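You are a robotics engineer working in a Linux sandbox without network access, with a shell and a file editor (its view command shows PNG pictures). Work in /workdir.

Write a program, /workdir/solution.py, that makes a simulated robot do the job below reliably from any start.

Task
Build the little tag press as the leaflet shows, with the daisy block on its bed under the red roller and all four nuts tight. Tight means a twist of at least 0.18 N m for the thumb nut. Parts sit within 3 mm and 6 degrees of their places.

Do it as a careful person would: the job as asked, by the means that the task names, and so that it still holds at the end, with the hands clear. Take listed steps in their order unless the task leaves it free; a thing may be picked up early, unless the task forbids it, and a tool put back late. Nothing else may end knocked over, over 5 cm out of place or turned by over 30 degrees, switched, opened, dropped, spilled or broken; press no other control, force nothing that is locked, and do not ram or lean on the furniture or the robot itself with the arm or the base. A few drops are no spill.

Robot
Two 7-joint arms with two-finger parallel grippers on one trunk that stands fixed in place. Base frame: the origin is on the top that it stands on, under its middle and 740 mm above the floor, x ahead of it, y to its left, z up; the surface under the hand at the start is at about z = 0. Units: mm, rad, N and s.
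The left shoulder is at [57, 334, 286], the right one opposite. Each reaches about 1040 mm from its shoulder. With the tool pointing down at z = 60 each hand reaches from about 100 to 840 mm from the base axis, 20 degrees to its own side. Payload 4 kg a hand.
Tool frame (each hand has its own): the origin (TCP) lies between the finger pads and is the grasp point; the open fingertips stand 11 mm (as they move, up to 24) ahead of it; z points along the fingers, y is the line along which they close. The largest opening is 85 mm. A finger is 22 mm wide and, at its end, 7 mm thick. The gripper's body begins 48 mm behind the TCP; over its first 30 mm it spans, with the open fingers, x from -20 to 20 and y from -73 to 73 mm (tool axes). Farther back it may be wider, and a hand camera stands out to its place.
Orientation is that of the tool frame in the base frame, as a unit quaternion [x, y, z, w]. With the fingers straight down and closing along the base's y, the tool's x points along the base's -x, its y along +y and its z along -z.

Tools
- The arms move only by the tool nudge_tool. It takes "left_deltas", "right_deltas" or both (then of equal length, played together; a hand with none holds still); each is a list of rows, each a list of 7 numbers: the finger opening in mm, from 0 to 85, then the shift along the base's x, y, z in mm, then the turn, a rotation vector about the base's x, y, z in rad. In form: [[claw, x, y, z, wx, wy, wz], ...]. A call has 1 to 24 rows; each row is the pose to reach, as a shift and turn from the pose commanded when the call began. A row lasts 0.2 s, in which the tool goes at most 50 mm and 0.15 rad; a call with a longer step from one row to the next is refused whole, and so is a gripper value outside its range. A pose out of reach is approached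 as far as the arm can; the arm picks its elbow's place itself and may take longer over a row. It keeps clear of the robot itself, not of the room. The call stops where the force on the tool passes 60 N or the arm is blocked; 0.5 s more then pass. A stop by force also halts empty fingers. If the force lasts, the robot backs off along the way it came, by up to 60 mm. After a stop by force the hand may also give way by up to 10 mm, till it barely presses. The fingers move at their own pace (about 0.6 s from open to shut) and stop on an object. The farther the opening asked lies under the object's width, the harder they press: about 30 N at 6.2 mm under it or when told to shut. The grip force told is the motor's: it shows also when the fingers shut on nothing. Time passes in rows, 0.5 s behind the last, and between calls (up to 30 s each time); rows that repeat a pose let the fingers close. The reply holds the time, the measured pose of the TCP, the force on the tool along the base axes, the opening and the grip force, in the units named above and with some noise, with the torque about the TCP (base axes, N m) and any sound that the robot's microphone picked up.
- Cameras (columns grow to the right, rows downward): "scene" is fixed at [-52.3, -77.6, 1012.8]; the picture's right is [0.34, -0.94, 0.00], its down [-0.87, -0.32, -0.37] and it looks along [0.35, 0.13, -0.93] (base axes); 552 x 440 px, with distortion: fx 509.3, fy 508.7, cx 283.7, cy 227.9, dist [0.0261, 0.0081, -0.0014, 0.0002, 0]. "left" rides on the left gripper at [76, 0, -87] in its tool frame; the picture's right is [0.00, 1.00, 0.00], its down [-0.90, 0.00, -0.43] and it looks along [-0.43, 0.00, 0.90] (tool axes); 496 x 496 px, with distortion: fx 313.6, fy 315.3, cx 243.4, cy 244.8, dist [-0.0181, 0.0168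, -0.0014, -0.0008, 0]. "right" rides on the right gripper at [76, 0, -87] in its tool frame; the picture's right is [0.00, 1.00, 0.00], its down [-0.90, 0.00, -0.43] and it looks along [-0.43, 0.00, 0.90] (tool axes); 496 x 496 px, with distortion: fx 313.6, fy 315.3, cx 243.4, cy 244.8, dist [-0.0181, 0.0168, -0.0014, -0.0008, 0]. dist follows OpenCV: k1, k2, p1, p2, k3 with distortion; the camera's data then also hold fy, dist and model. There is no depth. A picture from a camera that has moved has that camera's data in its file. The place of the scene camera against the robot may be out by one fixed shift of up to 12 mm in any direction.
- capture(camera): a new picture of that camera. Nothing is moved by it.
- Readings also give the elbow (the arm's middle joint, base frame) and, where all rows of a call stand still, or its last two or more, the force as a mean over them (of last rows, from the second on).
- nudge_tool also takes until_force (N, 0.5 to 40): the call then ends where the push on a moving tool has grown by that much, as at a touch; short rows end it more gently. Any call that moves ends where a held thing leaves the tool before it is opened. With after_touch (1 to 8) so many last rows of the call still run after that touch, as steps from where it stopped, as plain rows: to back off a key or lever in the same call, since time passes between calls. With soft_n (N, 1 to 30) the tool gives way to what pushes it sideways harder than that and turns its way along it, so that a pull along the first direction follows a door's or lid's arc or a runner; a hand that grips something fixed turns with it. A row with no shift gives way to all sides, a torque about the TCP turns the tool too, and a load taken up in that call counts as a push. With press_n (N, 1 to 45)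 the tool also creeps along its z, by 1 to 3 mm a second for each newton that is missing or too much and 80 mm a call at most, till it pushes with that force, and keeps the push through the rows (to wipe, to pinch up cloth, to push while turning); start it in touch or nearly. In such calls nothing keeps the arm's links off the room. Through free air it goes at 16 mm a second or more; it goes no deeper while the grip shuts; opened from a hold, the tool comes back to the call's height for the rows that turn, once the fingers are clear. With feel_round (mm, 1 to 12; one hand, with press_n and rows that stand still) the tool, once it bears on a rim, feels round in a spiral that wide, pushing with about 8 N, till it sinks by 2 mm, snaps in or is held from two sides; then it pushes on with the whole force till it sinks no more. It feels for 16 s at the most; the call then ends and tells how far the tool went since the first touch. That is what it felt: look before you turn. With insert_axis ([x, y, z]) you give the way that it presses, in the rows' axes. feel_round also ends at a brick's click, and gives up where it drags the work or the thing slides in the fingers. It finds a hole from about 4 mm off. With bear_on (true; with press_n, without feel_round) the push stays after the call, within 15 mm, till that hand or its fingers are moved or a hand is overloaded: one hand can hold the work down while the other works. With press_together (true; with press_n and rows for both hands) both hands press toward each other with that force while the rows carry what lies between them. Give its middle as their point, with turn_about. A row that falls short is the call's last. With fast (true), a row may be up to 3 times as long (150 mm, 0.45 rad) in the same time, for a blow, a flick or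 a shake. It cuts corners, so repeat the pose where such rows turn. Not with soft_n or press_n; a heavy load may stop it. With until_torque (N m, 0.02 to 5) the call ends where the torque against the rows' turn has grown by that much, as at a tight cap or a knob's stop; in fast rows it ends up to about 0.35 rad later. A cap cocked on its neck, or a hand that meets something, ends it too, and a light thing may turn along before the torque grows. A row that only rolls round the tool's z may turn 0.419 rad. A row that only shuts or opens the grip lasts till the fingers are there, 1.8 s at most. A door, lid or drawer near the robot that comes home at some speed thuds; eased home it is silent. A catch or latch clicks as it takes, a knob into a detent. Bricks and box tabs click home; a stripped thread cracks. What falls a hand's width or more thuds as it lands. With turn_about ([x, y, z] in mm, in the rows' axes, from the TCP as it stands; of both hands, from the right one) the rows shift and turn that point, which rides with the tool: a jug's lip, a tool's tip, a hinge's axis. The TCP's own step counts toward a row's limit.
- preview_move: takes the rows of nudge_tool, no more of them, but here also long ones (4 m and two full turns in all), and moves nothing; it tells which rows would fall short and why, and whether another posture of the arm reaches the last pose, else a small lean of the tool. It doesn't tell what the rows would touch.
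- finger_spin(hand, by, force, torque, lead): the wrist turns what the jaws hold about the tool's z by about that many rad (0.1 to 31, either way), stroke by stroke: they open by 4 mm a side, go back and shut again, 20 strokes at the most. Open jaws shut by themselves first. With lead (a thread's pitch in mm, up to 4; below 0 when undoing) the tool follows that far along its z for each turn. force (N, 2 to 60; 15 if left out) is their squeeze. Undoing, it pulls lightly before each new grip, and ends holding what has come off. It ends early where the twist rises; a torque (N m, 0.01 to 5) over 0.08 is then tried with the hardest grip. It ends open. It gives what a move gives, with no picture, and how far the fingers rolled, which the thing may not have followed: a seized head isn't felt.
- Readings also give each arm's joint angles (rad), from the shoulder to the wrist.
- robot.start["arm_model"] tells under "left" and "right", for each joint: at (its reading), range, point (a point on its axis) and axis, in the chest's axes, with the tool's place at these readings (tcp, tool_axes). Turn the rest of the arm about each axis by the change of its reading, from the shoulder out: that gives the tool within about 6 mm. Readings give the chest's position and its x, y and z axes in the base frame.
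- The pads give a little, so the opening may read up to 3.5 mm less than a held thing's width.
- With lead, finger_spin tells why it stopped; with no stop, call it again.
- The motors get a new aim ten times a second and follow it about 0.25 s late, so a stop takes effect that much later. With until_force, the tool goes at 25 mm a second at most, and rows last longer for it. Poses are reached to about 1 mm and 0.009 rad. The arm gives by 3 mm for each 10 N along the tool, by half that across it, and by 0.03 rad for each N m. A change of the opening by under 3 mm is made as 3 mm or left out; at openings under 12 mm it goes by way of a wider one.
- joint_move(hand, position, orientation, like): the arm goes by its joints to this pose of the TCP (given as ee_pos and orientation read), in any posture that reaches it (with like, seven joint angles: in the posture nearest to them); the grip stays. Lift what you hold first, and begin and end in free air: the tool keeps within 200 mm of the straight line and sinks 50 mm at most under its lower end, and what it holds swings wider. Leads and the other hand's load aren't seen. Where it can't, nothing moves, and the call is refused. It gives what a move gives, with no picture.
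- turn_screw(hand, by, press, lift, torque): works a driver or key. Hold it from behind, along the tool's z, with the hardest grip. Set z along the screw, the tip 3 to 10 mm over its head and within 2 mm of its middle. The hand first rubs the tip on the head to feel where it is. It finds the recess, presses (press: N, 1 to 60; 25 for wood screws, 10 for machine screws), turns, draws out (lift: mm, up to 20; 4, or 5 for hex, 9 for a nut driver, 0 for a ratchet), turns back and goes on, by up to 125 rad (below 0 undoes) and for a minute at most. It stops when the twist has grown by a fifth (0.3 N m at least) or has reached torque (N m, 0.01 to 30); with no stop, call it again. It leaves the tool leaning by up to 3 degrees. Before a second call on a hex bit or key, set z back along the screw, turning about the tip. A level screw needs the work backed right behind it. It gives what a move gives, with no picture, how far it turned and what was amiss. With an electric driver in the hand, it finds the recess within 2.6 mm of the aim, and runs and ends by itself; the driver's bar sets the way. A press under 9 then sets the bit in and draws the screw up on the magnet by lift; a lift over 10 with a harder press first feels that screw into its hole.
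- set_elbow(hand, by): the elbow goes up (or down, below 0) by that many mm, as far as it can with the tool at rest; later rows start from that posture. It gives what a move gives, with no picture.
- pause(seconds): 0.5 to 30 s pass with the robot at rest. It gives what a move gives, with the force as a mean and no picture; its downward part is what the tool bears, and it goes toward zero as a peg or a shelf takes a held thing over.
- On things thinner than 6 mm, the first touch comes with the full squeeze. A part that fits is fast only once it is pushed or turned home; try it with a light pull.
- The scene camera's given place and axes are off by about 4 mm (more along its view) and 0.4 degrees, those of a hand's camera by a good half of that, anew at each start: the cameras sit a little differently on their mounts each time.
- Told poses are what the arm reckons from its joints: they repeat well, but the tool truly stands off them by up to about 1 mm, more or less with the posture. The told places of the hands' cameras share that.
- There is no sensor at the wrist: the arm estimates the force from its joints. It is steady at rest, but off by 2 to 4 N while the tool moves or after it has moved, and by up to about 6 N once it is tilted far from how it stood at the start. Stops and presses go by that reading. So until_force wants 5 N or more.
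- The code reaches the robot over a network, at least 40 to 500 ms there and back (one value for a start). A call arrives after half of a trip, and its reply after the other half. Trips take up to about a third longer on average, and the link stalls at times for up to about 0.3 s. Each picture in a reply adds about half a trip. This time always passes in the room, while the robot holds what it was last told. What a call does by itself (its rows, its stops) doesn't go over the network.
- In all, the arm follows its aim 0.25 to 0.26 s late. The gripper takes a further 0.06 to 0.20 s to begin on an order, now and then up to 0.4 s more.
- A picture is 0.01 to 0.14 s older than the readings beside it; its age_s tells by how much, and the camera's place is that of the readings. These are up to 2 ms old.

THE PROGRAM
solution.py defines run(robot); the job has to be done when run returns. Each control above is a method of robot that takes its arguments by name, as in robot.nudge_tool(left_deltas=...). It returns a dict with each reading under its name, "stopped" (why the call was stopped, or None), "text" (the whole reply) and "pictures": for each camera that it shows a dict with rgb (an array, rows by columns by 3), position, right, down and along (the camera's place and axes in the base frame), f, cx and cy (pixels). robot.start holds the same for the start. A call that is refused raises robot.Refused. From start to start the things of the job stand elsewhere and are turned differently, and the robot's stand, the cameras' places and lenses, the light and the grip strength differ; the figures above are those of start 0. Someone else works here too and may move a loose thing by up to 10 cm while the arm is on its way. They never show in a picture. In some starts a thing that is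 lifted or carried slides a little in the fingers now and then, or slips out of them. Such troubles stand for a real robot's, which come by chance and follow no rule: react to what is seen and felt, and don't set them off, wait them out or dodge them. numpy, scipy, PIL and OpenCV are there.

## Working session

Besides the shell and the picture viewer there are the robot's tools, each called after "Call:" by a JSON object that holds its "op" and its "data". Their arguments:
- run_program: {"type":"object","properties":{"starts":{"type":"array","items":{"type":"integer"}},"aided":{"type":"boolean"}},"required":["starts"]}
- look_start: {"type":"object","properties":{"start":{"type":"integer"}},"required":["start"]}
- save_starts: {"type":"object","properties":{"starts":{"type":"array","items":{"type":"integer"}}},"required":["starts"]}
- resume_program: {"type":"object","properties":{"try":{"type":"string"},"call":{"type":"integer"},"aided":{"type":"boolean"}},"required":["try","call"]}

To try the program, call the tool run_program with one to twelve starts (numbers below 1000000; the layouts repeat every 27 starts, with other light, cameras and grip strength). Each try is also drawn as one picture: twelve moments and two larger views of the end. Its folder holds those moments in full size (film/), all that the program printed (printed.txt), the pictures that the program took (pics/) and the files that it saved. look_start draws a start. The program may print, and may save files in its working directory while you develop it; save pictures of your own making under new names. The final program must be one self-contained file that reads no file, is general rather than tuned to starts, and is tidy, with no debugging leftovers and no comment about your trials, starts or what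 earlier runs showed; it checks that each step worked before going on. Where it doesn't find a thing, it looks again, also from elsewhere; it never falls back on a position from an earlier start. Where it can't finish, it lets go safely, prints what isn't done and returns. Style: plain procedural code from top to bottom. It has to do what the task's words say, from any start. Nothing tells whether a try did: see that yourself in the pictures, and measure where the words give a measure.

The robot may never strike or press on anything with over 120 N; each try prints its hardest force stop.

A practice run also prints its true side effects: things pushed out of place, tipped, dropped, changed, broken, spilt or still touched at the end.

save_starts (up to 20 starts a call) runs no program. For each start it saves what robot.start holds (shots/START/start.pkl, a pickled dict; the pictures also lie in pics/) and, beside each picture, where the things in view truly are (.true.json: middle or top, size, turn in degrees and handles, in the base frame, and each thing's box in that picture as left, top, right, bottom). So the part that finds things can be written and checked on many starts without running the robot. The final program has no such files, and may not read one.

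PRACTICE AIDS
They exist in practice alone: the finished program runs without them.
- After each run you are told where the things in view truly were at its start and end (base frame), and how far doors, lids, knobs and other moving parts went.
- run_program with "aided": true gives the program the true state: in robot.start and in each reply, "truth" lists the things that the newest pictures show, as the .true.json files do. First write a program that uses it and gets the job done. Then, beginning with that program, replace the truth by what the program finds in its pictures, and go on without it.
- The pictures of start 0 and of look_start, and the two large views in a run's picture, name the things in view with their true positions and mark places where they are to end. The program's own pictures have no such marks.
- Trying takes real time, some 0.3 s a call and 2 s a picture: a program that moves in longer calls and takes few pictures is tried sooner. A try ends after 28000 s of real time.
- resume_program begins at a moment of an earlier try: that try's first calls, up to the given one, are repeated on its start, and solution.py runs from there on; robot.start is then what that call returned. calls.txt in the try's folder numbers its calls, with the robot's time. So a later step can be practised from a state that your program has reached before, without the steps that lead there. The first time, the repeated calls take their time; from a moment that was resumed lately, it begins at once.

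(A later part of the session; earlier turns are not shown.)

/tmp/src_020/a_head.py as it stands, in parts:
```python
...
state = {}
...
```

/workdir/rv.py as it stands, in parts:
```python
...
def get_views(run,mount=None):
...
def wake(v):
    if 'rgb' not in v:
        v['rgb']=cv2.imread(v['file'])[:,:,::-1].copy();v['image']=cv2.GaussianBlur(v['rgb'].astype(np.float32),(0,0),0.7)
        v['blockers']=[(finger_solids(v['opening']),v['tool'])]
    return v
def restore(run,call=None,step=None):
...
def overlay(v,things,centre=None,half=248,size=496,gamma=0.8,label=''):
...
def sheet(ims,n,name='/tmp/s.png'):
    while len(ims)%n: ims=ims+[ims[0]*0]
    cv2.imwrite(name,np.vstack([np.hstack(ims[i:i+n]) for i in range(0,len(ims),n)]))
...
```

```bash
cd /workdir; cat src/h_search.py
```

```text
# ---------------------------------------------------------------- getting about and looking round

KIT = {"frame": 2, "rubber": 1, "steel": 1, "bed": 1, "daisy": 1, "bearing": 2, "nut": 4, "pressure": 2, "bar": 2}
LOOKOUTS = [(330, 120, 430, 3.14), (520, 60, 400, -0.2), (600, 330, 380, 0.1), (330, 400, 430, 0.2)]
FURNITURE_HEIGHT = 320
SURE = 0.31
LEVEL_STARTS = [flat(x, y, yaw) for x, y, yaw in itertools.product((0, -3.5, 3.5), (0, -3.5, 3.5), (0, -0.04, 0.04))]


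def load_pose():
    return tool_pose(state["hand"]) @ state["load"][1]


def follow(hand, goal):
    start = tool_pose(hand)
    if np.linalg.norm((goal - start)[:2, 3]) < 12 and np.linalg.norm(turn_between(start, goal)) < 0.25:
        return move(hand, [goal])
    opening = round(reading(hand, "opening") if state["load"] else state["claw"][hand])
    way = find_way(hand, start, goal, opening, state["load"])
    note("way", hand, way and len(way), way and max(tool[2, 3] for tool in way))  #DEV
    return way is not None and move(hand, way[1:])


def aloft(hand, tool):
    """An easy pose high above this one."""
    root = shoulder(hand)[:2]
    offset = tool[:2, 3] - root
    upright = Rotation.align_vectors([-UP], [tool[:3, 2]])[0].as_matrix() @ tool[:3, :3]
    place = root + unit(offset) * np.clip(np.linalg.norm(offset), 300, 560)
    return pointing_down(*place, 410, yaw_of(upright) + PI)


def travel(hand, goal):
    """Takes a hand, and what it holds, to a pose by a clear way. Tells whether it came there."""
    if hand != state["hand"]:
        if not travel(state["hand"], parked(state["hand"])):
            raise Unfinished("one arm can't make way for the other")
        state["hand"] = hand
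    if follow(hand, goal):
        return True
    if state["reply"]["stopped"]:
        return False
    note("by the joints")  #DEV
    return follow(hand, aloft(hand, tool_pose(hand))) and swing_to(hand, aloft(hand, goal)) and follow(hand, goal)


def scenery(but=None):
    """The known things that can hide others from a camera: the press first, the load last."""
    held = [(MODELS[state["load"][0]], load_pose())] if state["load"] else []
    return press_things(but) + loose_things(but) + state["fixed"][:1] + held


def viewpoints(point, away, seen_from):
    """Hands and tool poses whose camera looks at a point from that far, the best first."""
    choices = []
    for hand in [state["hand"]] if state["load"] else HANDS:
        room = obstacles(hand, known_things())
        for yaw, lean in itertools.product(np.arange(12) * PI / 6, (0, -0.3, 0.3)):
            tool = pointing_down(0, 0, 0, yaw) @ pose(turn=(0, lean, 0))
            eye = point - away * tool[:3, :3] @ unit(MOUNT[:3, 2] - 0.12 * MOUNT[:3, 1])
            tool[:3, 3] = eye - tool[:3, :3] @ MOUNT[:3, 3]
            cost = strain(hand, tool)[0] + 4 * (hand != state["hand"]) + 3 * abs(lean)
            cost += np.linalg.norm(turn_between(tool_pose(hand), tool))
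            cost += sum(12 * max(0, 1 - np.linalg.norm(eye - other) / (0.7 * away)) for other in seen_from)
            if np.isfinite(cost) and clearance(hand, tool, postures(hand, tool)[1][0], 85, room, state["load"]) > 20:
                choices.append((cost + 6 * hidden(point[None] + 15 * UP, eye, scenery())[0], hand, tool))
    return [choice[1:] for choice in sorted(choices, key=lambda choice: choice[0])]


def look_at(point, away, count, earlier=()):
    """Pictures of a place, each from a side that the others don't show."""
    views = []
    for _ in range(count):
        seen_from = [view["camera"][:3, 3] for view in [*earlier, *views]]
        for hand, tool in viewpoints(np.array(point, float), away, seen_from)[:3]:
            if not state["load"]:
                state["claw"][hand] = 85
            if travel(hand, tool):
                views.append(look(hand))
                break
    return views


def survey():
    """Pictures of the whole table from both hands, which begin high up and end parked."""
    views = []
    for hand in HANDS[::-1]:
        lookouts = [pointing_down(x, SIDE[hand] * y, z, SIDE[hand] * yaw) for x, y, z, yaw in LOOKOUTS]
        views += [look(hand) for tool in [*lookouts, parked(hand)] if swing_to(hand, tool)]
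        if distance(tool_pose(hand), parked(hand)) > 15:
            raise Unfinished("an arm can't be parked")
    return views


def mount_cameras(views):
    """Measures how each camera sits on its hand, and corrects these views by it."""
    for hand in HANDS:
        own = [view for view in views if view["hand"] == hand]
        mounts = [mount for mount, _ in sorted(map(calibrate, own), key=lambda entry: -entry[1])[:3]]
        state["mount"][hand] = min(mounts, key=lambda mount: sum(distance(mount, other) for other in mounts))
        note("mount", hand, [mount[:3, 3].round(2).tolist() for mount in mounts])  #DEV
        for view in own:
            view["camera"] = view["tool"] @ state["mount"][hand]


def map_table(views):
    """Notes the table's outline. Returns where the table shows bare."""
    bare = cv2.morphologyEx(np.uint8(seen_through(views, GROUND) > 0), cv2.MORPH_OPEN, np.ones((5, 5), np.uint8))
    _, labels, boxes, _ = cv2.connectedComponentsWithStats(bare)
    outline = np.zeros_like(bare)
    cv2.fillConvexPoly(outline, cv2.convexHull(cv2.findNonZero(np.uint8(labels == 1 + boxes[1:, 4].argmax()))), 1)
    state["table"] = outline > 0
    return bare > 0


def fence_off(leaflet):
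    """Points that stand for any furniture round the table, but for the side that the leaflet is read from."""
    places = GROUND[::5, ::5].reshape(-1, 3)
    inside = GROUND[state["table"]]
    beyond, nearest = cKDTree(inside).query(places)
    outside = (beyond > 25) & (unit(places - inside[nearest]) @ leaflet[:3, 0] > -0.85)
    walls = [places[outside & (beyond < 60)] + height * UP for height in range(0, FURNITURE_HEIGHT, 25)]
    return np.vstack([*walls, places[outside] + FURNITURE_HEIGHT * UP])


def on_table(place):
    return -60 < place[0] < 1000 and abs(place[1]) < 720 and state["table"][cell_of(place)]


def before_leaflet(place):
    ahead, aside, _ = apply(inverse(state["fixed"][0][1]), place)
    return on_table(place) and (ahead < 0 or ahead < 260 and abs(aside) > 210)


def find_kit(views):
    """Finds the base, the leaflet and the parts, and notes how much bare table there is round each place."""
    bare = map_table(views)
    bases = best_sightings(views, "base", [pose()], wanted=on_table)
    if not bases:
        raise Unfinished("the base isn't to be seen")
    state["press"] = bases[0][1]
    leaflet = find_leaflet(views, state["press"])
    state["fence"] = fence_off(leaflet)
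    state["fixed"] = [(MODELS["leaflet"], leaflet), (MODELS["stand"], pose()), (MODELS["easels"], leaflet)]
    for kind, count in KIT.items():
        found = best_sightings(views, kind, [pose((0, 0, ON_REST.get(kind, 0)))], scenery(), before_leaflet)
        note("found", kind, [(round(merit, 2), vec(frame)[[0, 1, 5]].round().tolist()) for merit, frame in found[:count + 1]])  #DEV
        places = [frame for merit, frame in found if merit > 0.7 * SURE][:count]
        state["parts"] += [{"kind": kind, "pose": frame, "seat": None, "failed": []}
                           for frame in places + [None] * (count - len(places))]
        for frame in places:
            bare |= np.linalg.norm(GROUND[..., :2] - frame[:2, 3], axis=2) < MODELS[kind]["radius"] + 15
    rollers = [part["pose"] for part in state["parts"] if part["kind"] in ON_REST and part["pose"] is not None]
    if len(rollers) == 2 and distance(*rollers) < 80:
        state["fixed"].append((MODELS["rest"], flat(*np.mean(rollers, 0)[:2, 3], yaw_of(rollers[0]))))
    bare &= apply(inverse(leaflet), GROUND)[..., 0] < 200
    state["bare"] = CELL * cv2.distanceTransform(np.pad(np.uint8(bare), 1), cv2.DIST_L2, 5)[1:-1, 1:-1]


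def first_look():
    for hand in HANDS:
        move(hand, [raised(tool_pose(hand), 400 - tool_pose(hand)[2, 3])])
    if not swing_to("left", parked("left")):
        raise Unfinished("an arm can't be parked")
    views = survey()
    mount_cameras(views)
    find_kit(views)
    if not measure_press(look_at(state["press"][:3, 3], 280, 1)):
        find_press()


def confirm(view, part):
    """Measures a loose part again. Tells whether the picture shows it where it was thought to be."""
    kind, others = part["kind"], scenery(part)
    colours = colour_map(view, kind)
    guesses = [part["pose"], slide_onto_colour(view, colours, kind, part["pose"])[1]]
    frame, share = max((settle(view, kind, guess, others, 3) for guess in guesses), key=lambda entry: entry[1])
    middle = pose(apply(frame, MODELS[kind]["middle"]), yaw_of(frame) * UP)
    guesses = [middle @ start @ inverse(middle) @ frame for start in LEVEL_STARTS]
    frame, share = max((settle(view, kind, guess, others, 1.5) for guess in guesses), key=lambda entry: entry[1])
    frame, share = settle(view, kind, frame, others, 1.5)
    match = colour_match(view, colours, kind, frame)
    note("confirm", kind, vec(inverse(part["pose"]) @ frame), share, match)  #DEV
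    keep("confirm", view, [(kind, frame)])  #DEV
    if share + 0.3 * match < 0.52:
        return False
    part["pose"] = frame
    return True


def things_near(point, reach):
    return [(shape, frame) for shape, frame in known_things()
            if shape is not MODELS["easels"] and np.linalg.norm(apply(frame, shape["cloud"]) - point, axis=1).min() < reach]


def identify(views, kind, place, guesses):
    """The pose of a part that these close pictures show near a place, lying in any way, or None."""
    others, middle = things_near(place, 170), MODELS[kind]["middle"]
    resting = best_sightings(views, kind, resting_poses(kind, True), scenery(), lambda spot: np.linalg.norm(spot - place) < 80)
    guesses = [frame @ pose(middle, flip * X) @ pose(-middle)
               for frame in [*guesses, *(frame for _, frame in resting[:3])] for flip in (0, PI)]
    volume, corner, clumps = coloured_places(views, kind, place, 112, others)
    for clump in sorted(clumps[:4], key=lambda clump: np.linalg.norm(clump - place))[:2]:
        guesses += poses_in_volume(volume, corner, kind, clump)
    twins = [apply(frame, middle) for shape, frame in others if shape is MODELS[kind]]
    frames = [brought_to_rest(kind, fit_freely(views, kind, frame, others)) for frame in guesses]
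    rated = [(*evidence(views, kind, frame, others), frame) for frame in frames
             if all(np.linalg.norm(apply(frame, middle) - twin) > 12 for twin in twins)]
    rated.sort(key=lambda entry: -entry[0])
    note("identify", kind, len(guesses), [(round(e), round(c, 2), vec(frame).round().tolist()) for e, c, frame in rated[:3]])  #DEV
    for view in views: keep("identify", view, [(kind, rated[0][2])] if rated else [])  #DEV
    return next((frame for _, certainty, frame in rated if certainty > 0.55), None)


def hunt(part, near=None, guesses=()):
    """Looks for a part that isn't where it was: round a place first, then over the whole table, then on the press."""
    kind, views, checked = part["kind"], [], []
    middle, press = MODELS[kind]["middle"], state["press"][:3, 3]
    part["pose"] = None
    for centre, away in [(near, 300), (near, 420)] * (near is not None) + [(None, 0), (press, 330)]:
        if centre is None:
            state["claw"].update(left=85, right=85)
            views += survey() if travel(state["hand"], parked(state["hand"])) else []
        else:
            views += look_at((*centre[:2], 20), away, 2 if away == 300 else 3, views)
        found = best_sightings(views, kind, resting_poses(kind, True), scenery(), before_leaflet)[:2]
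        clumps = [] if centre is None else coloured_places(views, kind, centre, 220, things_near(centre, 330))[2]
        places = [apply(frame, middle) for merit, frame in found if merit > 1.5 * SURE]
        places += [apply(frame, middle) for frame in guesses] + [clump for clump in clumps if before_leaflet(clump)][:2]
        places += [apply(frame, middle) for merit, frame in found if merit > 0.5 * SURE]
        note("hunt", kind, away, [(round(merit, 2), vec(frame).round().tolist()) for merit, frame in found], np.array(clumps[:3]).tolist())  #DEV
        for place in places:
            if all(np.linalg.norm(place - other) > 35 for other in checked):
                checked.append(place)
                close = look_at(place, 220, 3)
                if np.linalg.norm((place - press)[:2]) < 130:
                    measure_press(close)
                    guesses = [*guesses, *(state["press"] @ seat for seat in dict(STEPS)[kind])]
                part["pose"] = identify(close, kind, place, guesses) if len(close) > 1 else None
                if part["pose"] is not None:
                    part["failed"] = []
                    return
    raise Unfinished(f"a {NAMES[kind]} can't be found")


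def measure_press(views):
    """Measures the press again. Tells whether the pictures show it about where it was thought to be."""
    things, spread = press_things(), (3, 3, 0.1, 1e-4, 1e-4, 0.03)
    share, motion = best_fit(views, things, LEVEL_STARTS, spread, state["press"], scenery()[len(things):], 0.6)
    frame = motion @ state["press"]
    note("press", vec(inverse(state["press"]) @ frame), share)  #DEV
    keep("press", views[0], [("base", frame)])  #DEV
    if share > 0.4:
        state["press"] = flat(*frame[:2, 3], yaw_of(frame))
    return share > 0.4


def find_press():
    """Looks for the press where it isn't found in its place."""
    views, old = [], state["press"]
    for _ in range(3):
        views += look_at(old[:3, 3], 400, 1, views)
        for _, frame in best_sightings(views, "base", [pose()], wanted=before_leaflet)[:3]:
            state["press"] = frame if abs(wrap(yaw_of(frame) - yaw_of(old))) < PI / 2 else frame @ flat(0, 0, PI)
            if measure_press(views[-1:]):
                return
        state["press"] = old
    raise Unfinished("the press can't be found")
```

```bash
cd /workdir; cat src/i_work.py; cat src/z_dev.py
```

```text
# ---------------------------------------------------------------- handling the parts

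NAMES = {"frame": "side frame", "steel": "steel roller", "bed": "press bed", "daisy": "daisy block",
         "bearing": "bearing block", "rubber": "rubber roller", "pressure": "pressure block", "bar": "bridge bar",
         "nut": "thumb nut"}
OVER_STUDS = 163
NUT_TWIST = 0.22


def tool_for(place):
    """The tool pose that brings the load to this place."""
    return place @ inverse(state["load"][1])


def fit_load(view, in_hand, spread, starts=(pose(),)):
    thing = MODELS[state["load"][0]], view["tool"] @ in_hand
    share, motion = best_fit([view], [thing], starts, spread, view["tool"], scenery()[:-1])
    return share, inverse(view["tool"]) @ motion @ thing[1]


def gauge_load(view):
    """Measures a gripped part while it still stands, and how far from there the camera alone would put it."""
    kind, in_hand = state["load"]
    share, in_hand = fit_load(view, in_hand, (1.5, 0.5, 0.05, 0.01, 0.003, 0.02), [flat(x, 0) for x in (0, -2, 2)])
    seen_share, seen = fit_load(view, in_hand, (2, 0.5, 3, 0.01, 0.02, 0.02))
    note("gauge", kind, vec(in_hand @ inverse(state["load"][1])), share, vec(seen @ inverse(in_hand)), seen_share)  #DEV
    keep("gauge", view, [(kind, view["tool"] @ in_hand)])  #DEV
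    state["load"] = kind, in_hand
    state["bias"] = seen @ inverse(in_hand) if distance(seen, in_hand) < 5 else pose()


def measure_load(view):
    """Measures how the load sits in the fingers. Tells whether it is seen there, about as it was gripped."""
    kind, seen = state["load"][0], state["bias"] @ state["load"][1]
    firm = fit_load(view, seen, (0.5, 0.5, 0.05, 0.01, 0.005, 0.02))
    slides = [pose((x, 0, z), turn * Y) for x in (0, -5, 5) for z in (0, 5, 11, 18) for turn in (0, -0.15, 0.15)]
    loose = fit_load(view, seen, (3, 0.5, 3, 0.01, 0.1, 0.02), slides[:1] if firm[0] > 0.75 else slides)
    slid = loose[1] @ inverse(firm[1])
    changed = distance(slid, pose()) > 1.5 or np.linalg.norm(turn_between(pose(), slid)) > 0.015
    share, seen = loose if changed and loose[0] > firm[0] + 0.11 else firm
    note("load", kind, vec(firm[1] @ inverse(state["bias"] @ state["load"][1])), firm[0], vec(slid), loose[0], "SLID" * (seen is loose[1]))  #DEV
    keep("load", view, [(kind, view["tool"] @ seen)])  #DEV
    if share < 0.3:
        return False
    state["load"] = kind, inverse(state["bias"]) @ seen
    slid = state["load"][1] @ state["plan"]["grip"]
    return distance(slid, pose()) < 7 and np.linalg.norm(turn_between(pose(), slid)) < 0.15


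def lift_out(hand, place):
    """Lifts the load straight up till nothing is round it any more. Tells whether it came free."""
    kind, start, room = state["load"][0], tool_pose(hand), obstacles(hand, press_things())
    hemmed = [height for height in range(30, 160, 10) if part_gap(kind, raised(place, height), room) < 3]
    if not hemmed:
        return move(hand, [raised(start, 30)], step=10)
    return move(hand, [raised(start, hemmed[-1] + 20)], step=5, until_force=20)


def take(plan):
    """Grips a part as planned and lifts it. Tells whether it is in the fingers."""
    part, hand, grip, width = plan["part"], plan["hand"], plan["grip"], plan["width"]
    planned = plan["from"] @ grip
    state["claw"][hand] = open_width(width)
    if not travel(hand, backed_off(planned)):
        part["failed"].append((hand, planned))
        return False
    part["pose"] = plan["from"]
    if not confirm(look(hand), part):
        hunt(part, plan["from"][:3, 3])
        return False
    place = part["pose"]
    goal = place @ grip
    if distance(goal, planned) > 6 or np.linalg.norm(turn_between(planned, goal)) > 0.15:
        return False
    move(hand, [backed_off(goal, 45), goal], step=5, until_force=10)
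    off = inverse(tool_pose(hand)) @ goal
    note("at grip", vec(off), np.array(reading(hand, "ft_force")))  #DEV
    if distance(off, pose()) < 3 and -4 < set_claw(hand, 0) - width < 3:
        note("gripped", reading(hand, "opening"), reading(hand, "gripper_force"))  #DEV
        in_hand = pose(off[:3, 3] * (1, 0, 1), turn_between(pose(), off) * Y) @ inverse(grip)
        state.update(plan=plan, load=(part["kind"], in_hand))
        part["pose"] = None
        gauge_load(look(hand))
        if lift_out(hand, place):
            return True
        move(hand, [goal], step=5, until_force=10)
    note("bad grip", reading(hand, "opening"))  #DEV
    state["load"] = None
    set_claw(hand, open_width(width))
    move(hand, [backed_off(tool_pose(hand))], step=15)
    failed = [*part["failed"], (hand, goal)]
    hunt(part, place[:3, 3], [place])
    part["failed"] = failed
    return False


def let_go(hand):
    """Opens a little, draws back and opens wider."""
    width, state["load"] = reading(hand, "opening"), None
    set_claw(hand, width + 8)
    move(hand, [backed_off(tool_pose(hand), 18)], step=8)
    state["claw"][hand] = open_width(width)
    move(hand, [backed_off(tool_pose(hand), BACK_OFF - 18)], step=25)


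def set_down(hand, part, place):
    """Stands the load on the table. Tells whether it is there."""
    if not travel(hand, raised(tool_for(place), 20)):
        return False
    measure_load(look(hand))
    goal = raised(tool_for(place), max(0, 0.5 - lowest(tool_for(place), round(reading(hand, "opening")))))
    if move(hand, [raised(goal, 6)], step=5, until_force=10):
        move(hand, [raised(goal, -1)], step=1.5, until_force=6)
    note("set down", vec(inverse(place) @ load_pose()))  #DEV
    if tool_pose(hand)[2, 3] - goal[2, 3] > 5:
        state["bare"] = np.minimum(state["bare"], np.linalg.norm(GROUND - place[:3, 3], axis=2) - 50)
        move(hand, [raised(goal, 40)], step=15)
        return False
    let_go(hand)
    part["pose"], part["failed"] = place, []
    return True


def put_away(hand, part):
    """Frees the hand of its load on a bare place nearby; where there is none, on whatever is under it."""
    room, width = obstacles(hand, known_things()), round(reading(hand, "opening"))
    for attempt in range(5):
        places, here = np.reshape(relay_places(part, load_pose()), (-1, 4, 4)), tool_pose(hand)
        tools = tool_for(places)
        costs = 10 * tools[:, 2, 2] - 8 * places[:, 2, 2] + np.maximum(0, -lowest(tools, width))
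        costs += [distance(here, tool) / 30 + 2 * np.linalg.norm(turn_between(here, tool)) for tool in tools]
        costs += strain(hand, tools, backed_off(tools), raised(tools, 40)) if len(tools) else 0
        clear = (places[k] for k in np.argsort(costs) if np.isfinite(costs[k]) and grip_gap(hand, tools[k], width, room) > 3)
        if any(set_down(hand, part, place) for place in itertools.islice(clear, attempt, attempt + 1)):
            return
    height = underside(tool_pose(hand), width, state["load"])
    move(hand, [raised(tool_pose(hand), -height - 2)], step=5, until_force=8)
    place = load_pose()
    let_go(hand)
    hunt(part, place[:3, 3])


def hover(hand, seat, height):
    """Holds the load that high over its seat and measures both. Tells whether all is as it should be."""
    move(hand, [raised(tool_for(state["press"] @ seat), height)], step=5, until_force=14)
    view = look(hand)
    shown = measure_load(view) and measure_press([view])
    note("hover", vec(inverse(state["press"] @ seat) @ load_pose()))  #DEV
    return shown


def insert(hand, kind, seat):
    """Lowers the load into its seat. Tells whether it got all the way down."""
    entry, stop = ENTRY[kind] - seat[2, 3], state["plan"]["let go"]
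    stages = [(entry + 3, 3, 10), (max(entry - 8, stop + 2), 2, 7)] + [(stop + 8, 5, 10)] * int(entry > stop + 17)
    stages.append((stop if stop and kind != "nut" else stop - 3, 1.5, 6))
    down = seat[2, 3] + stop + np.clip(entry - stop - 2.5, 2, 3.5)
    for aside in (0, 0, 1.2, -1.2):
        if not (hover(hand, seat, entry + 16) and hover(hand, seat, entry + 9)):
            break
        goal = tool_for(state["press"] @ seat) @ pose((aside, 0, 0))
        all(move(hand, [raised(goal, height)], step=step, until_force=force) for height, step, force in stages)
        if down < load_pose()[2, 3] < down + 20:
            measure_load(look(hand))
        note("down", vec(inverse(state["press"] @ seat) @ load_pose()), np.array(reading(hand, "ft_force")))  #DEV
        if load_pose()[2, 3] < down:
            return True
        move(hand, [raised(tool_pose(hand), ENTRY[kind] + 16 - load_pose()[2, 3])], step=8)
    move(hand, [raised(tool_pose(hand), max(0, OVER_STUDS - load_pose()[2, 3]))], step=10)
    return False


def bring(hand, kind, seat):
    """Carries the load to a place high over its seat. Returns the seat, turned as suits the arm, or None."""
    for _ in range(3):
        choices = seat_choices(hand, kind, seat, state["load"][1])
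        if not choices:
            return None
        seat = choices[0][1]
        if not travel(hand, raised(tool_for(state["press"] @ seat), OVER_STUDS - seat[2, 3])):
            return None
        view, expected = look(hand), state["press"]
        if not measure_load(view):
            return None
        if not measure_press([view]):
            find_press()
        elif distance(expected, state["press"]) < 8:
            return seat
    return None


def look_down_at(hand, part, seat):
    """Rises over the press and measures a part near its seat. Returns its pose, or None where it isn't seen there."""
    move(hand, [raised(tool_pose(hand), max(0, 205 - tool_pose(hand)[2, 3]))])
    view, kind = look(hand), part["kind"]
    measure_press([view])
    place, starts, spread = state["press"] @ seat, [pose()], (1, 1, 1, 0.02, 0.02, 0.02)
    if kind == "nut":
        starts, spread = [pose(z * UP) for z in (0, 2.5, 5)], (0.1, 0.1, 1, 0.02, 0.02, 1e-4)
    elif kind == "bed":
        starts, spread = [flat(x, 0) for x in (0, -2, 2, -4, 4)], (1, 1, 0.3, 0.002, 0.002, 0.02)
    share, motion = best_fit([view], [(MODELS[kind], place)], starts, spread, place, scenery(part))
    frame = motion @ place
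    note("in seat", kind, vec(inverse(state["press"] @ seat) @ frame), share)  #DEV
    keep("seat", view, [(kind, frame)])  #DEV
    return frame if share > 0.5 else None


def lies_in(part, seat):
    """Whether a part's measured pose is that of this seat, either way round. A nut may still be up on its thread."""
    if part["pose"] is None:
        return False
    off, kind = inverse(state["press"] @ seat) @ part["pose"], part["kind"]
    axes = [2] if kind == "nut" else [0] if kind in ON_REST else [0, 2]
    in_line = all(abs(off[axis, axis]) > np.cos(0.1 if kind == "nut" else 0.06) for axis in axes)
    upright = off[2, 2] > 0 or kind in ("bar", *ON_REST)
    shift = apply(off, MODELS[kind]["middle"]) - MODELS[kind]["middle"]
    centred = np.linalg.norm(shift[:2]) < (1.8 if kind == "bed" else 2.2)
    return in_line and upright and centred and -3 < shift[2] < (8 if kind == "nut" else 2.6)


def build_in(hand, part, seat):
    """Leaves the load in its seat, and measures where it then lies."""
    seat = bring(hand, part["kind"], seat)
    if seat is not None and insert(hand, part["kind"], seat):
        let_go(hand)
        part["pose"] = look_down_at(hand, part, seat)
        if not lies_in(part, seat):
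            hunt(part, (state["press"] @ seat)[:3, 3], [state["press"] @ seat])


def carry_out(plan, seat):
    """Takes a part and brings it to the seat or to the place that the plan names. Finds it again if it falls."""
    part, hand = plan["part"], plan["hand"]
    note("== plan", part["kind"], hand, plan["cost"], vec(plan["from"]), vec(plan["grip"]), plan["relay"] is not None and vec(plan["relay"]))  #DEV
    try:
        if take(plan) and measure_load(look(hand)):
            test_drop(plan, seat)  #DEV
            if plan["relay"] is None:
                build_in(hand, part, seat)
            else:
                set_down(hand, part, plan["relay"])
        if state["load"]:
            note("put away")  #DEV
            put_away(hand, part)
    except Slipped:
        near, state["load"] = load_pose()[:3, 3], None
        note("SLIPPED", near, extras(state["reply"]))  #DEV
        set_claw(hand, open_width(plan["width"]))
        move(hand, [backed_off(tool_pose(hand), 50)], step=5, until_force=15)
        place = state["press"] @ seat
        hunt(part, near, [place] * int(np.linalg.norm((near - place[:3, 3])[:2]) < 40))


def slide(part):
    """Lays the shut fingers on a part that no hand can take, and slides it. Tells whether there was room to."""
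    plan = plan_slide(part)
    if plan is None:
        return False
    hand, tool, shift = plan
    note("== slide", part["kind"], hand, vec(part["pose"]), vec(tool), shift)  #DEV
    state["claw"][hand] = 0
    if travel(hand, backed_off(tool)):
        move(hand, [backed_off(tool, 12)], step=5, until_force=10)
        move(hand, [backed_off(tool, -4)], step=2, until_force=6)
        if distance(tool_pose(hand), tool) < 8:
            move(hand, [pose(shift) @ tool_pose(hand)], step=5, press_n=7)
            note("slid", vec(inverse(tool) @ tool_pose(hand)), np.array(reading(hand, "ft_force")))  #DEV
        move(hand, [backed_off(tool_pose(hand))], step=15)
    hunt(part, part["pose"][:3, 3] + shift, [pose(shift) @ part["pose"]])
    return True


def loose_parts(kind=None):
    return [part for part in state["parts"] if part["seat"] is None and kind in (None, part["kind"])]


def plan_aside(part):
    """A plan to move a part to a place on the table from where it can be fetched later, or None."""
    return plan_grip(part, dict(STEPS)[part["kind"]][0], relay=True, direct=False)


def choose(kind, seat):
    """The easiest plan to bring a loose part of this kind nearer to its seat, or to clear the way to one. Or None."""
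    if all(part["pose"] is None for part in loose_parts(kind)):
        rollers = [part["pose"][:3, 3] for part in loose_parts() if part["kind"] in ON_REST and part["pose"] is not None]
        hunt(loose_parts(kind)[0], rollers[0] if rollers and kind in ON_REST else None)
    found = [part for part in loose_parts(kind) if part["pose"] is not None]
    plans = [plan for part in found if stands_upright(part) and (plan := plan_grip(part, seat))]
    if min((plan["cost"] for plan in plans), default=np.inf) > RELAY_COST:
        plans += [plan for part in found if (plan := plan_grip(part, seat, True, stands_upright(part)))]
    if not plans and kind in ON_REST:
        lying = brought_to_rest(kind, found[0]["pose"])
        for roll in (0.26, -0.26, 0.44, -0.44):
            found[0]["pose"] = lying @ pose(turn=roll * X)
            plans += filter(None, [plan_aside(found[0])])
        found[0]["pose"] = lying
    neighbours = [part for part in loose_parts() if part["pose"] is not None and part is not found[0]]
    for part in sorted(neighbours, key=lambda part: distance(part["pose"], found[0]["pose"])):
        if not plans and distance(part["pose"], found[0]["pose"]) < 150:
            plans += filter(None, [plan_aside(part)])
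    return min(plans, key=lambda plan: plan["cost"], default=None)


def clear_round_press():
    """Moves those parts aside that the hands could no longer reach once the press has grown."""
    for part in loose_parts():
        earlier = [(MODELS[kind], state["press"] @ seat) for kind, seats in
                   itertools.takewhile(lambda step: step[0] != part["kind"], STEPS) for seat in seats]
        for _ in range(6):
            if part["pose"] is None or plan_grip(part, None, in_the_way=earlier):
                break
            if plan := plan_aside(part):
                carry_out(plan, dict(STEPS)[part["kind"]][0])
            elif not slide(part):
                break


def install(kind, seat):
    """Puts one part of this kind into this seat. Returns that part."""
    for _ in range(20):
        for part in loose_parts(kind):
            if lies_in(part, seat):
                off = inverse(state["press"]) @ part["pose"]
                part["seat"] = flat(*off[:2, 3], yaw_of(off), seat[2, 3]) if kind == "bed" else seat
                return part
        plan = choose(kind, seat)
        stuck = [part for part in loose_parts(kind) if part["pose"] is not None and (not plan or len(part["failed"]) > 3)]
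        if not any(slide(part) for part in stuck):
            if not plan:
                raise Unfinished(f"no hand can take a {NAMES[kind]}")
            carry_out(plan, seat)
    raise Unfinished(f"a {NAMES[kind]} won't go into its place")


def wring(hand):
    """Turns the nut between the fingers as far as the pads take it along. Shutting on it can turn it back a little."""
    set_claw(hand, 0)
    command("nudge_tool", **{hand + "_deltas": [[0, 0, 0, 0, 0, 0, -0.05 * k] for k in range(1, 7)]})
    set_claw(hand, 34)
    command("nudge_tool", **{hand + "_deltas": [[34, 0, 0, 0, 0, 0, 0.1 * k] for k in range(1, 4)]})
    nut_yaw(hand)  #DEV


def spin_down(hand):
    """Spins the nut between the fingers down and wrings it home. Tells whether it then bears the twist."""
    rolled = 0
    while rolled < 50:
        reply = command("finger_spin", hand=hand, by=31, force=15, torque=NUT_TWIST, lead=1.0)
        note("spin", extras(reply), vec(inverse(state["press"]) @ tool_pose(hand))[:3])  #DEV
        rolled = np.inf if reply["stopped"] else rolled + max(reply.get("fingers rolled", 0), 8)
    nut_yaw(hand)  #DEV
    wring(hand)
    reply = command("finger_spin", hand=hand, by=3, force=15, torque=NUT_TWIST)
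    note("check", extras(reply))  #DEV
    nut_yaw(hand)  #DEV
    wring(hand)
    return "torque asked for" in str(reply["stopped"])


def tighten(part):
    """Screws a nut that sits on its stud down till it is tight."""
    grip, seat = grips("nut")[0][0], part["seat"]
    for _ in range(4):
        choices = [(cost + 5 * (hand != state["hand"]) + np.linalg.norm(turn_between(tool_pose(hand), state["press"] @ turned @ grip)),
                    hand, turned) for hand in HANDS for cost, turned in seat_choices(hand, "nut", seat, inverse(grip))]
        _, hand, turned = min(choices, key=lambda choice: choice[0])
        state["claw"][hand] = 34
        if not travel(hand, raised(state["press"] @ turned @ grip, 55)):
            continue
        place = look_down_at(hand, part, seat)
        if place is not None:
            goal = raised(state["press"] @ turned @ grip, np.clip(place[2, 3] - seat[2, 3], 1, 5))
            tight = move(hand, [raised(goal, 25), goal], step=5, until_force=10) and spin_down(hand)
            place = look_down_at(hand, part, seat)
            if tight and place is not None and place[2, 3] < seat[2, 3] + 2.5:
                return
    raise Unfinished("a thumb nut won't get tight")


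def withdraw():
    """Sets down what is still held and parks the working hand."""
    hand = state["hand"]
    with contextlib.suppress(Unfinished, Slipped, state["robot"].Refused):
        if state["load"]:
            put_away(hand, state["plan"]["part"])
    state["load"] = None
    with contextlib.suppress(Unfinished, state["robot"].Refused):
        travel(state["hand"], parked(state["hand"]))


def run(robot):
    state.update(robot=robot, start=robot.start, reply=robot.start, hand="left", load=None, parts=[], fixed=[],
                 claw={hand: 85.0 for hand in HANDS}, mount={hand: MOUNT for hand in HANDS})
    to_do = [(kind, seat) for kind, seats in STEPS for seat in seats]
    try:
        if not resumed():  #DEV
            first_look()
            clear_round_press()
        while to_do:
            kind, seat = to_do[0]
            if checkpoint(kind, seat): to_do.pop(0); continue  #DEV
            if kind == "daisy":
                seat = raised(next(part["seat"] for part in state["parts"] if part["kind"] == "bed"), 10)
            part = install(kind, seat)
            if kind == "nut":
                tighten(part)
            to_do.pop(0)
        print("The press is built.")
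    except (Unfinished, robot.Refused) as reason:
        print(f"Stopped: {reason}. Not done:", ", ".join(NAMES[kind] for kind, _ in to_do))
    if "fence" in state:
        withdraw()




import pickle, time, traceback, base64, zlib
LOG = open('log.txt', 'w')
DEV = {'calls': 0, 'truth': [], 'views': open('views.pkl', 'wb'), 'n': 0}
KIND = {'tag press base': 'base', 'side frame': 'frame', 'bearing block': 'bearing', 'pressure block': 'pressure', 'bridge bar': 'bar', 'steel roller': 'steel', 'rubber roller': 'rubber', 'press bed': 'bed', 'daisy relief block': 'daisy', 'thumb nut': 'nut'}
np.set_printoptions(suppress=True, linewidth=200)
def note(*a): print(f"{DEV['calls']:4d} {state['reply']['t']:6.0f}", *[np.round(x, 2) if isinstance(x, (float, np.floating, np.ndarray)) else x for x in a], file=LOG, flush=True)
def vec(m): return np.r_[m[:3, 3], np.degrees(Rotation.from_matrix(m[:3, :3]).as_rotvec())]
def extras(r): return {k: (v[:75] if isinstance(v, str) and k == 'stopped' else v) for k, v in r.items() if not k.startswith(('left_', 'right_', 'chest', 'truth', 'text', 'pictures')) and k != 't' and 'allow a turn' not in k}
def keep(tag, view, things):
    pickle.dump(dict(tag=tag, call=view.get('call'), things=things, press=state.get('press'), load=state['load'], parts=[dict(p) for p in state['parts']]), DEV['views']); DEV['views'].flush()
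_command, _look, _run = command, look, run
def command(name, **a):
    DEV['calls'] += 1
    try: r = _command(name, **a)
    except state['robot'].Refused as e: note('REFUSED', name, str(e)[:200]); raise
    except Slipped: note('   heard', state['reply'].get('heard')); raise
    if 'truth' in r and name == 'capture':
        for t in r['truth']:
            k = KIND.get(t['name'], t['name'])
            key = (k, tuple(t['centre']), t.get('yaw'))
            held = state['load'] and state['load'][0] == k and np.linalg.norm(np.subtract(t['centre'], load_pose()[:3, 3])) < 90
            if not held and not any(o[0] == k and np.abs(np.subtract(o[1], key[1])).max() < 1.5 for o in DEV['truth']):
                DEV['truth'].append(key); note('   TRUTH', *key, t.get('size'))
    if r.get('heard'): note('   SOUND', r['heard'])
    return r
def look(hand):
    v = _look(hand); v['call'] = DEV['calls']
    pickle.dump(dict(tag='view', call=v['call'], view={k: x for k, x in v.items() if k not in ('image', 'rgb', 'blockers')}), DEV['views']); DEV['views'].flush()
    return v
def pack():
    s = {k: v for k, v in state.items() if k not in ('robot', 'reply', 'fixed', 'start', 'bare', 'fence')}
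    s['start'] = {k: state['start'][k] for k in ('arm_model', 'chest position')}
    s['fixed'] = [([k for k in MODELS if MODELS[k] is m][0], f) for m, f in state['fixed']]
    s['bare'] = np.uint8(np.minimum(state['bare'], 250)); s['fence'] = np.int16(state['fence'])
    return zlib.compress(pickle.dumps((s, DEV['calls'], DEV['n'])))
def resumed():
    if not RESUME: return False
    s, DEV['calls'], DEV['skip'] = pickle.loads(zlib.decompress(base64.b64decode(RESUME)))
    s['fixed'] = [(MODELS[k], f) for k, f in s['fixed']]; s['bare'] = np.float32(s['bare'])
    state.update(s); command('pause', seconds=0.5)
    return True
def checkpoint(kind, seat):
    DEV['n'] += 1
    if DEV['n'] < DEV.get('skip', 0) or DEV['n'] > LAST: return True
    note('######## step', DEV['n'], kind, 'cpu', round(time.process_time()))
    open(f"state{DEV['n']}_{DEV['calls']}.bin", 'wb').write(pack())
    return False
def nut_yaw(hand):
    if 'truth' in state['start'] or 'truth' in state['robot'].start:
        r = command('capture', camera=hand); here = tool_pose(hand)[:2, 3]
        note('   nut yaw', [t['yaw'] for t in r['truth'] if t['name'] == 'thumb nut' and np.linalg.norm(np.subtract(t['centre'][:2], here)) < 10])
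def test_drop(plan, seat):
    """practice only: lets the load fall near the press"""
    if not DROP or plan['relay'] is not None or DEV.get('dropped') == DEV['n']: return
    rng = DEV.setdefault('rng', np.random.default_rng(int(abs(state['robot'].start['right_ee_pos'][0] * 1000 + state['robot'].start['left_ee_pos'][1] * 10))))
    DEV['dropped'] = DEV['n']
    if rng.random() > DROP: return
    hand, kind = plan['hand'], plan['part']['kind']
    seat = seat_choices(hand, kind, seat, state['load'][1])[0][1]
    way = find_way(hand, tool_pose(hand), raised(tool_for(state['press'] @ seat), OVER_STUDS - seat[2, 3]), round(reading(hand, 'opening')), state['load'])
    if not way: return
    near = [k for k, t in enumerate(way) if np.all(np.abs(apply(inverse(state['press']), (t @ state['load'][1])[:3, 3])[:2]) < (135, 105))]
    k = rng.choice(near); move(hand, way[1:k + 1] or way[:1])
    note('TEST DROP', vec(inverse(state['press']) @ load_pose()))
    load, state['load'] = state['load'], None
    set_claw(hand, open_width(plan['width'])); state['load'] = load
    raise Slipped
def run(robot):
    try: _run(robot)
    except Exception: note(traceback.format_exc()); print(traceback.format_exc()[-400:])
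    note('end')
```

```bash
cd /workdir; cat kit.py; echo ------; cat lf.py; echo ------; cat pl.py; echo -----; cat rv.py; echo ----; cat build.py; ls v runs | head -150
```

```text
"""runs the survey vision on the saved survey pictures -> v/kit{i}.pkl"""
from rv import *
import ds,time
def note(*a):
    if a[0]=='found': out.append(a)
import rv;rv.note=note
for i in (list(map(int,sys.argv[1:])) or ds.starts()):
    d=ds.load(i);out=[];t0=time.time()
    state.clear();state.update(start=d['start'],hand='left',load=None,parts=[],fixed=[],claw={h:85. for h in HANDS},mount={h:MOUNT for h in HANDS})
    V=[{**hand_view(v['pic'],v['reply'][v['hand']+'_ee_pos'],v['reply'][v['hand']+'_opening'],MOUNT),'hand':v['hand']} for v in d['views']]
    mount_cameras(V);find_kit(V)
    T=[(ds.KIND[t['name']],np.array(t['centre'])) for t in d['all'] if t['name'] in ds.KIND]
    err=[(p['kind'],round(min(np.linalg.norm(c[:2]-p['pose'][:2,3]) for k,c in T if k==p['kind'])) if p['pose'] is not None else 999) for p in state['parts']]
    print(i,' '.join(f"{a[1][:3]} {a[2][KIT[a[1]]-1][0]:.2f}/{a[2][KIT[a[1]]][0] if len(a[2])>KIT[a[1]] else 0:.2f}" for a in out),[e for e in err if e[1]>3],len(state['fence']),round(time.time()-t0),flush=True)
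    s=dict(state);s['fixed']=[([k for k in MODELS if MODELS[k] is m][0],f) for m,f in s['fixed']];s['start']={k:s['start'][k] for k in('arm_model','chest position')}
    pickle.dump(s,open(f'v/kit{i}.pkl','wb'))
------
from rv import *
import zlib
for f in sorted(glob.glob(f'runs/{sys.argv[1]}_*/state1_*.bin')):
    s=pickle.loads(zlib.decompress(open(f,'rb').read()))[0]
    i=int(f.split('start')[1].split('/')[0])%27
    k=pickle.load(open(f'v/kit{i}.pkl','rb')) if glob.glob(f'v/kit{i}.pkl') else None
    print(f.split('/')[1],vec(s['fixed'][0][1])[[0,1,5]].round(),k and vec(k['fixed'][0][1])[[0,1,5]].round(), 'rel', vec(inverse(s['press'])@s['fixed'][0][1])[[0,1,5]].round())
------
from kl import *
import time
def setup(i):
    load_kit(i)
    for h in HANDS: fake_pose(h,parked(h))
def go(h,goal,opening,load=None):
    t0=time.time();s=tool_pose(h);w=find_way(h,s,goal,opening,load);fake_pose(h,goal)
    if w is None: pickle.dump((h,s,goal,opening,load,[dict(p) for p in state['parts']]),open(f'/tmp/noway{CUR}.pkl','wb'))
    return ('NOWAY' if w is None else f'{len(w)}:{max(p[2,3] for p in w):.0f}')+(f'[{time.time()-t0:.0f}s]' if time.time()-t0>2.5 else '')
def simulate(verbose=True):
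    rel=[]
    def fake(plan,seat): print('   aside',plan['part']['kind'],plan['from'][:2,3].round(),plan['relay'][:2,3].round());plan['part']['pose']=plan['relay']
    def fslide(part):
        t0=time.time();p=plan_slide(part)
        print('   slide',part['kind'],part['pose'][:2,3].round(),p and (p[0],vec(p[1]).round(),p[2].round()),round(time.time()-t0))
        if p: part['pose']=pose(p[2])@part['pose']
        return bool(p)
    import rv;rv.carry_out=fake;rv.slide=fslide;clear_round_press()
    for kind,seats in STEPS:
        for seat in seats:
            for attempt in range(5):
                t0=time.time()
                pl=choose(kind,seat)
                if pl is None and any(fslide(p) for p in loose_parts(kind)): continue
                if pl is None:
                    loose=[p for p in state['parts'] if p['kind']==kind and p['seat'] is None]
                    pickle.dump([dict(p) for p in state['parts']],open(f'/tmp/noplan{CUR}.pkl','wb'))
                    print('  ',kind,'NO PLAN',[p['pose'][:2,3].round() for p in loose]);loose[0]['seat']=seat;break
                h=pl['hand'];part=pl['part'];part['pose']=pl['from'];t1=time.time()-t0;kind_=part['kind']
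                s=''
                if h!=state['hand']: s+='park '+go(state['hand'],parked(state['hand']),85);state['hand']=h
                T=part['pose']@pl['grip'];w=pl['width'];load=(kind_,inverse(pl['grip']))
                gap=grip_gap(h,T,w,obstacles(h,known_things(part)))
                s+=' to '+go(h,backed_off(T),open_width(w));fake_pose(h,raised(T,30));P=part['pose'];part['pose']=None;state['plan']=pl
                if pl['relay'] is None:
                    c,S=seat_choices(h,kind,seat,load[1])[0];G=raised(state['press']@S@pl['grip'],163-seat[2,3])
                    state['load']=load;s+=' carry '+go(h,G,w,load);part['seat']=S;fake_pose(h,raised(G,max(0,205-G[2,3])))
                else:
                    G=pl['relay']@pl['grip'];state['load']=load;s+=' relay '+go(h,raised(G,20),w,load)+str(pl['relay'][:2,3].round());part['pose']=pl['relay'];fake_pose(h,backed_off(G));rel.append(kind_[:3]+f"{np.degrees(np.arccos(-T[2,2])):.0f}")
                state['load']=None
                if verbose or 'NOWAY' in s or '[' in s.split('relay')[0] or gap<2 or t1>20:
                    print('  ',kind_,h[0],P[:2,3].round(),f"cost {pl['cost']:.1f} tilt {np.degrees(np.arccos(-T[2,2])):.0f} gap {gap:.1f} room {postures(h,T)[2][0]:.2f} {t1:.0f}s",s,flush=True)
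                if part['seat'] is not None: break
    print('   relays',*rel)
if __name__=='__main__':
    for CUR in map(int,sys.argv[2:]):
        print(CUR);setup(CUR);simulate(sys.argv[1]=='v')
-----
"""review a run offline"""
import pickle,sys,glob,json,numpy as np,cv2
exec(''.join(open(f).read() for f in sorted(glob.glob('src/[a-y]_*.py'))))
np.set_printoptions(suppress=True,linewidth=200)
def note(*a): print(*[np.round(x,2) if isinstance(x,(float,np.floating,np.ndarray)) else x for x in a])
def vec(m): return np.r_[m[:3,3],np.degrees(Rotation.from_matrix(m[:3,:3]).as_rotvec())]
def keep(*a): pass
def records(run):
    out=[]
    with open(f'runs/{run}/views.pkl','rb') as f:
        while True:
            try: out.append(pickle.load(f))
            except EOFError: return out
def get_views(run,mount=None):
    V={}
    for r in records(run):
        if r['tag']=='view': V[r['call']]=r['view']
    mounts={v['hand']:inverse(v['tool'])@v['camera'] for v in V.values()}
    files=sorted((f for f in glob.glob(f'runs/{run}/pics/*.png') if not f.split('/')[-1].startswith('000_')),key=lambda f:int(f.split('/')[-1].split('_')[0]))
    files=[f for f in files if 'scene' not in f][-len(V):]
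    for (c,v),file in zip(V.items(),files):
        if np.allclose(inverse(v['tool'])@v['camera'],MOUNT): v['camera']=v['tool']@mounts[v['hand']]
        v['file']=file;v['call']=c
    return V
def wake(v):
    if 'rgb' not in v:
        v['rgb']=cv2.imread(v['file'])[:,:,::-1].copy();v['image']=cv2.GaussianBlur(v['rgb'].astype(np.float32),(0,0),0.7)
        v['blockers']=[(finger_solids(v['opening']),v['tool'])]
    return v
def restore(run,call=None,step=None):
    import zlib
    fs=sorted(glob.glob(f'runs/{run}/state*.bin'),key=lambda f:int(f.split('_')[-1][:-4]))
    f=[f for f in fs if (int(f.split('_')[-1][:-4])<=call if step is None else f'state{step}_' in f)][-1]
    s,_,_=pickle.loads(zlib.decompress(open(f,'rb').read()))
    s['fixed']=[(MODELS[k],f) for k,f in s['fixed']];s['bare']=np.float32(s['bare']);state.update(s);state['reply']={}
    if call:
        R=[r for r in records(run) if r['tag']!='view' and r['call']<=call]
        if R: state.update(press=R[-1]['press'],parts=R[-1]['parts'],load=R[-1]['load'])
def fake_pose(h,tool,opening=85):
    j,e,r=postures(h,tool)
    state['reply'].update({h+'_ee_pos':tool[:3,3].tolist(),h+'_orientation':Rotation.from_matrix(tool[:3,:3]).as_quat().tolist(),h+'_elbow':e[0],h+'_joint angles':j[0],h+'_opening':opening})
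def overlay(v,things,centre=None,half=248,size=496,gamma=0.8,label=''):
    wake(v);th=[(MODELS[k] if isinstance(k,str) else k,p) for k,p in things]
    u=np.array([248,248.]) if centre is None else project(v,np.array(centre,float))
    s=size/(2*half);M=np.array([[s,0,size/2-s*u[0]],[0,s,size/2-s*u[1]]])
    im=cv2.warpAffine(v['rgb'][:,:,::-1],M,(size,size),flags=cv2.INTER_CUBIC)
    im=(255*(im/255.)**gamma).astype(np.uint8)
    for i,(sh,p) in enumerate(th):
        e=visible_edges(v,sh,p,th[:i]+th[i+1:])
        if not len(e): continue
        px=project(v,edge_points(e,p,v['camera'][:3,3])[0])@M[:,:2].T+M[:,2]
        for q in px: cv2.circle(im,(int(q[0]*8),int(q[1]*8)),7,[(0,255,0),(255,255,0),(0,255,255)][i%3],-1,cv2.LINE_AA,3)
    cv2.putText(im,label or str(v.get('call')),(4,16),0,0.55,(0,0,255),2)
    return im
def sheet(ims,n,name='/tmp/s.png'):
    while len(ims)%n: ims=ims+[ims[0]*0]
    cv2.imwrite(name,np.vstack([np.hstack(ims[i:i+n]) for i in range(0,len(ims),n)]))
if __name__=='__main__':
    run=sys.argv[1];V=get_views(run);R=records(run);ims=[]
    for c in sys.argv[2:]:
        z=c.endswith('z');c=int(c.rstrip('z'));th=[t for r in R if r['tag']!='view' and r['call']==c for t in r['things']]
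        cen=apply(th[0][1],MODELS[th[0][0]]['middle']) if z else None
        ims.append(overlay(V[c],th,cen,110 if z else 248))
    sheet(ims,min(3,len(ims)))
----
"""python build.py final | dev [last=N] [resume=path]"""
import sys,glob,base64,re
opt=dict(a.split('=',1) for a in sys.argv[2:])
text=''.join(open(f).read() for f in sorted(glob.glob('src/[a-y]_*.py')))
if sys.argv[1]=='final':
    text=text.replace('''        if not resumed():  #DEV\n            first_look()\n            clear''','''        first_look()\n        clear''')
    text=''.join(l for l in text.splitlines(True) if '#DEV' not in l)
else:
    text+=open('src/z_dev.py').read()+f"LAST={opt.get('last',99)}\nDROP={opt.get('drop')}\nRESUME={base64.b64encode(open(opt['resume'],'rb').read()) if 'resume' in opt else None}\n"+opt.get('extra','')
compile(text,'solution.py','exec')
open(opt.get('out','solution.py'),'w').write(text.rstrip()+'\n')
print(len(text.splitlines()),'lines')
runs:
003_start11
004_start11
005_start0
006_start7
007_start1
007_start11
007_start6
008_start0
008_start1
008_start10
008_start11
008_start2
008_start3
008_start4
008_start5
008_start6
008_start7
008_start8
008_start9
009_start12
009_start13
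009_start14
009_start15
009_start16
009_start17
009_start18
009_start19
009_start21
009_start22
009_start24
009_start25
011_start20
011_start23
012_start23
013_start23
014_start0
014_start20
014_start23
015_start0
015_start1
015_start12
015_start15
015_start20
015_start22
015_start23
015_start25
015_start3
015_start4
015_start6
015_start9
016_start1
016_start12
016_start23
016_start6
017_start10
017_start11
017_start13
017_start14
017_start16
017_start17
017_start2
017_start21
017_start26
017_start5
017_start7
017_start8
018_start0
019_start26
020_start0
020_start15
020_start16
020_start18
020_start19
020_start20
020_start21
020_start22
020_start24
020_start25
020_start3
020_start9
021_start21
021_start5

v:
a.png
b.png
found0.pkl
found1.pkl
found10.pkl
found11.pkl
found12.pkl
found13.pkl
found14.pkl
found15.pkl
found16.pkl
found17.pkl
found18.pkl
found19.pkl
found2.pkl
found21.pkl
found22.pkl
found24.pkl
found25.pkl
found3.pkl
found4.pkl
found5.pkl
found6.pkl
found7.pkl
found8.pkl
found9.pkl
kit0.pkl
kit1.pkl
kit10.pkl
kit11.pkl
kit12.pkl
kit13.pkl
kit14.pkl
kit15.pkl
kit16.pkl
kit17.pkl
kit18.pkl
kit19.pkl
kit2.pkl
kit21.pkl
kit22.pkl
kit24.pkl
kit25.pkl
kit3.pkl
kit4.pkl
kit5.pkl
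kit6.pkl
kit7.pkl
kit8.pkl
kit9.pkl
lay.png
leaf0.png
leaf1.png
leaf2.png
m0.png
m1.png
m2.png
m3.png
m4.png
s0.png
sv15.png
sv2.png
sv6.png
sv_007_start1.png
sv_007_start11.png
```

```bash
cd /workdir; export OMP_NUM_THREADS=1 OPENBLAS_NUM_THREADS=1; cat ds.py kl.py; cat > l9.py <<'E'
from rv import *
run='020_start9'
V=get_views(run);restore(run,step=1)
vs=[wake(v) for v in list(V.values())[:10]]
sheet([overlay(v,[('leaflet',state['fixed'][0][1]),('base',state['press'])],size=372) for v in vs],5)
E
python l9.py
```

```text
import pickle,glob,numpy as np,json
from plotlay import truth as saved_truth
KIND={'tag press base':'base','side frame':'frame','bearing block':'bearing','pressure block':'pressure','bridge bar':'bar','steel roller':'steel','rubber roller':'rubber','press bed':'bed','daisy relief block':'daisy','thumb nut':'nut'}
def starts(): return sorted(int(p.split('start')[1].split('/')[0]) for p in glob.glob('runs/00[89]_*/survey.pkl')+glob.glob('runs/010_*/survey.pkl'))
def load(i):
    p=(glob.glob(f'runs/00[89]_start{i}/survey.pkl')+glob.glob(f'runs/010_start{i}/survey.pkl'))[0]
    d=pickle.load(open(p,'rb'))
    T=[]
    for t in d['truth']+[t for v in d['views'] for t in v['truth']]:
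        if not any(o['name']==t['name'] and o['centre']==t['centre'] for o in T): T.append(t)
    d['all']=T
    d['start']=pickle.load(open(f'shots/{i}/start.pkl','rb'))
    return d
if __name__=='__main__':
    import collections
    names=collections.defaultdict(set)
    for i in starts():
        d=load(i);T=d['all']
        b=[t for t in T if t['name']=='tag press base'][0]
        s=''
        for t in T:
            names[t['name']].add(tuple(t.get('size',())))
            if 'leaflet' in t['name'] or 'rest' in t['name'] or 'card' in t['name'] or 'sheet' in t['name']:
                a=np.radians(t['yaw']);v=np.subtract(b['centre'][:2],t['centre'][:2])
                s+=f" {t['name']} {t['centre'][:2]} {t['yaw']} base rel {np.round([v@[np.cos(a),np.sin(a)],v@[-np.sin(a),np.cos(a)]])};"
        print(i,sum(t['name'] in KIND for t in T),s)
    for k,v in names.items(): print(k,list(v)[:2])
from rv import *
import ds
def load_kit(i):
    s=pickle.load(open(f'v/kit{i}.pkl','rb'));s['fixed']=[(MODELS[k],f) for k,f in s['fixed']];state.clear();state.update(s);state['reply']={}
def kit_views(i):
    d=ds.load(i)
    V=[{**hand_view(v['pic'],v['reply'][v['hand']+'_ee_pos'],v['reply'][v['hand']+'_opening'],state['mount'][v['hand']]),'hand':v['hand']} for v in d['views']]
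    T=[(ds.KIND[t['name']],flat(*t['centre'][:2],np.radians(t['yaw']+90*(ds.KIND[t['name']] in ON_REST)),t['centre'][2]*(ds.KIND[t['name']] in ON_REST))) for t in d['all'] if t['name'] in ds.KIND]
    return V,T
```

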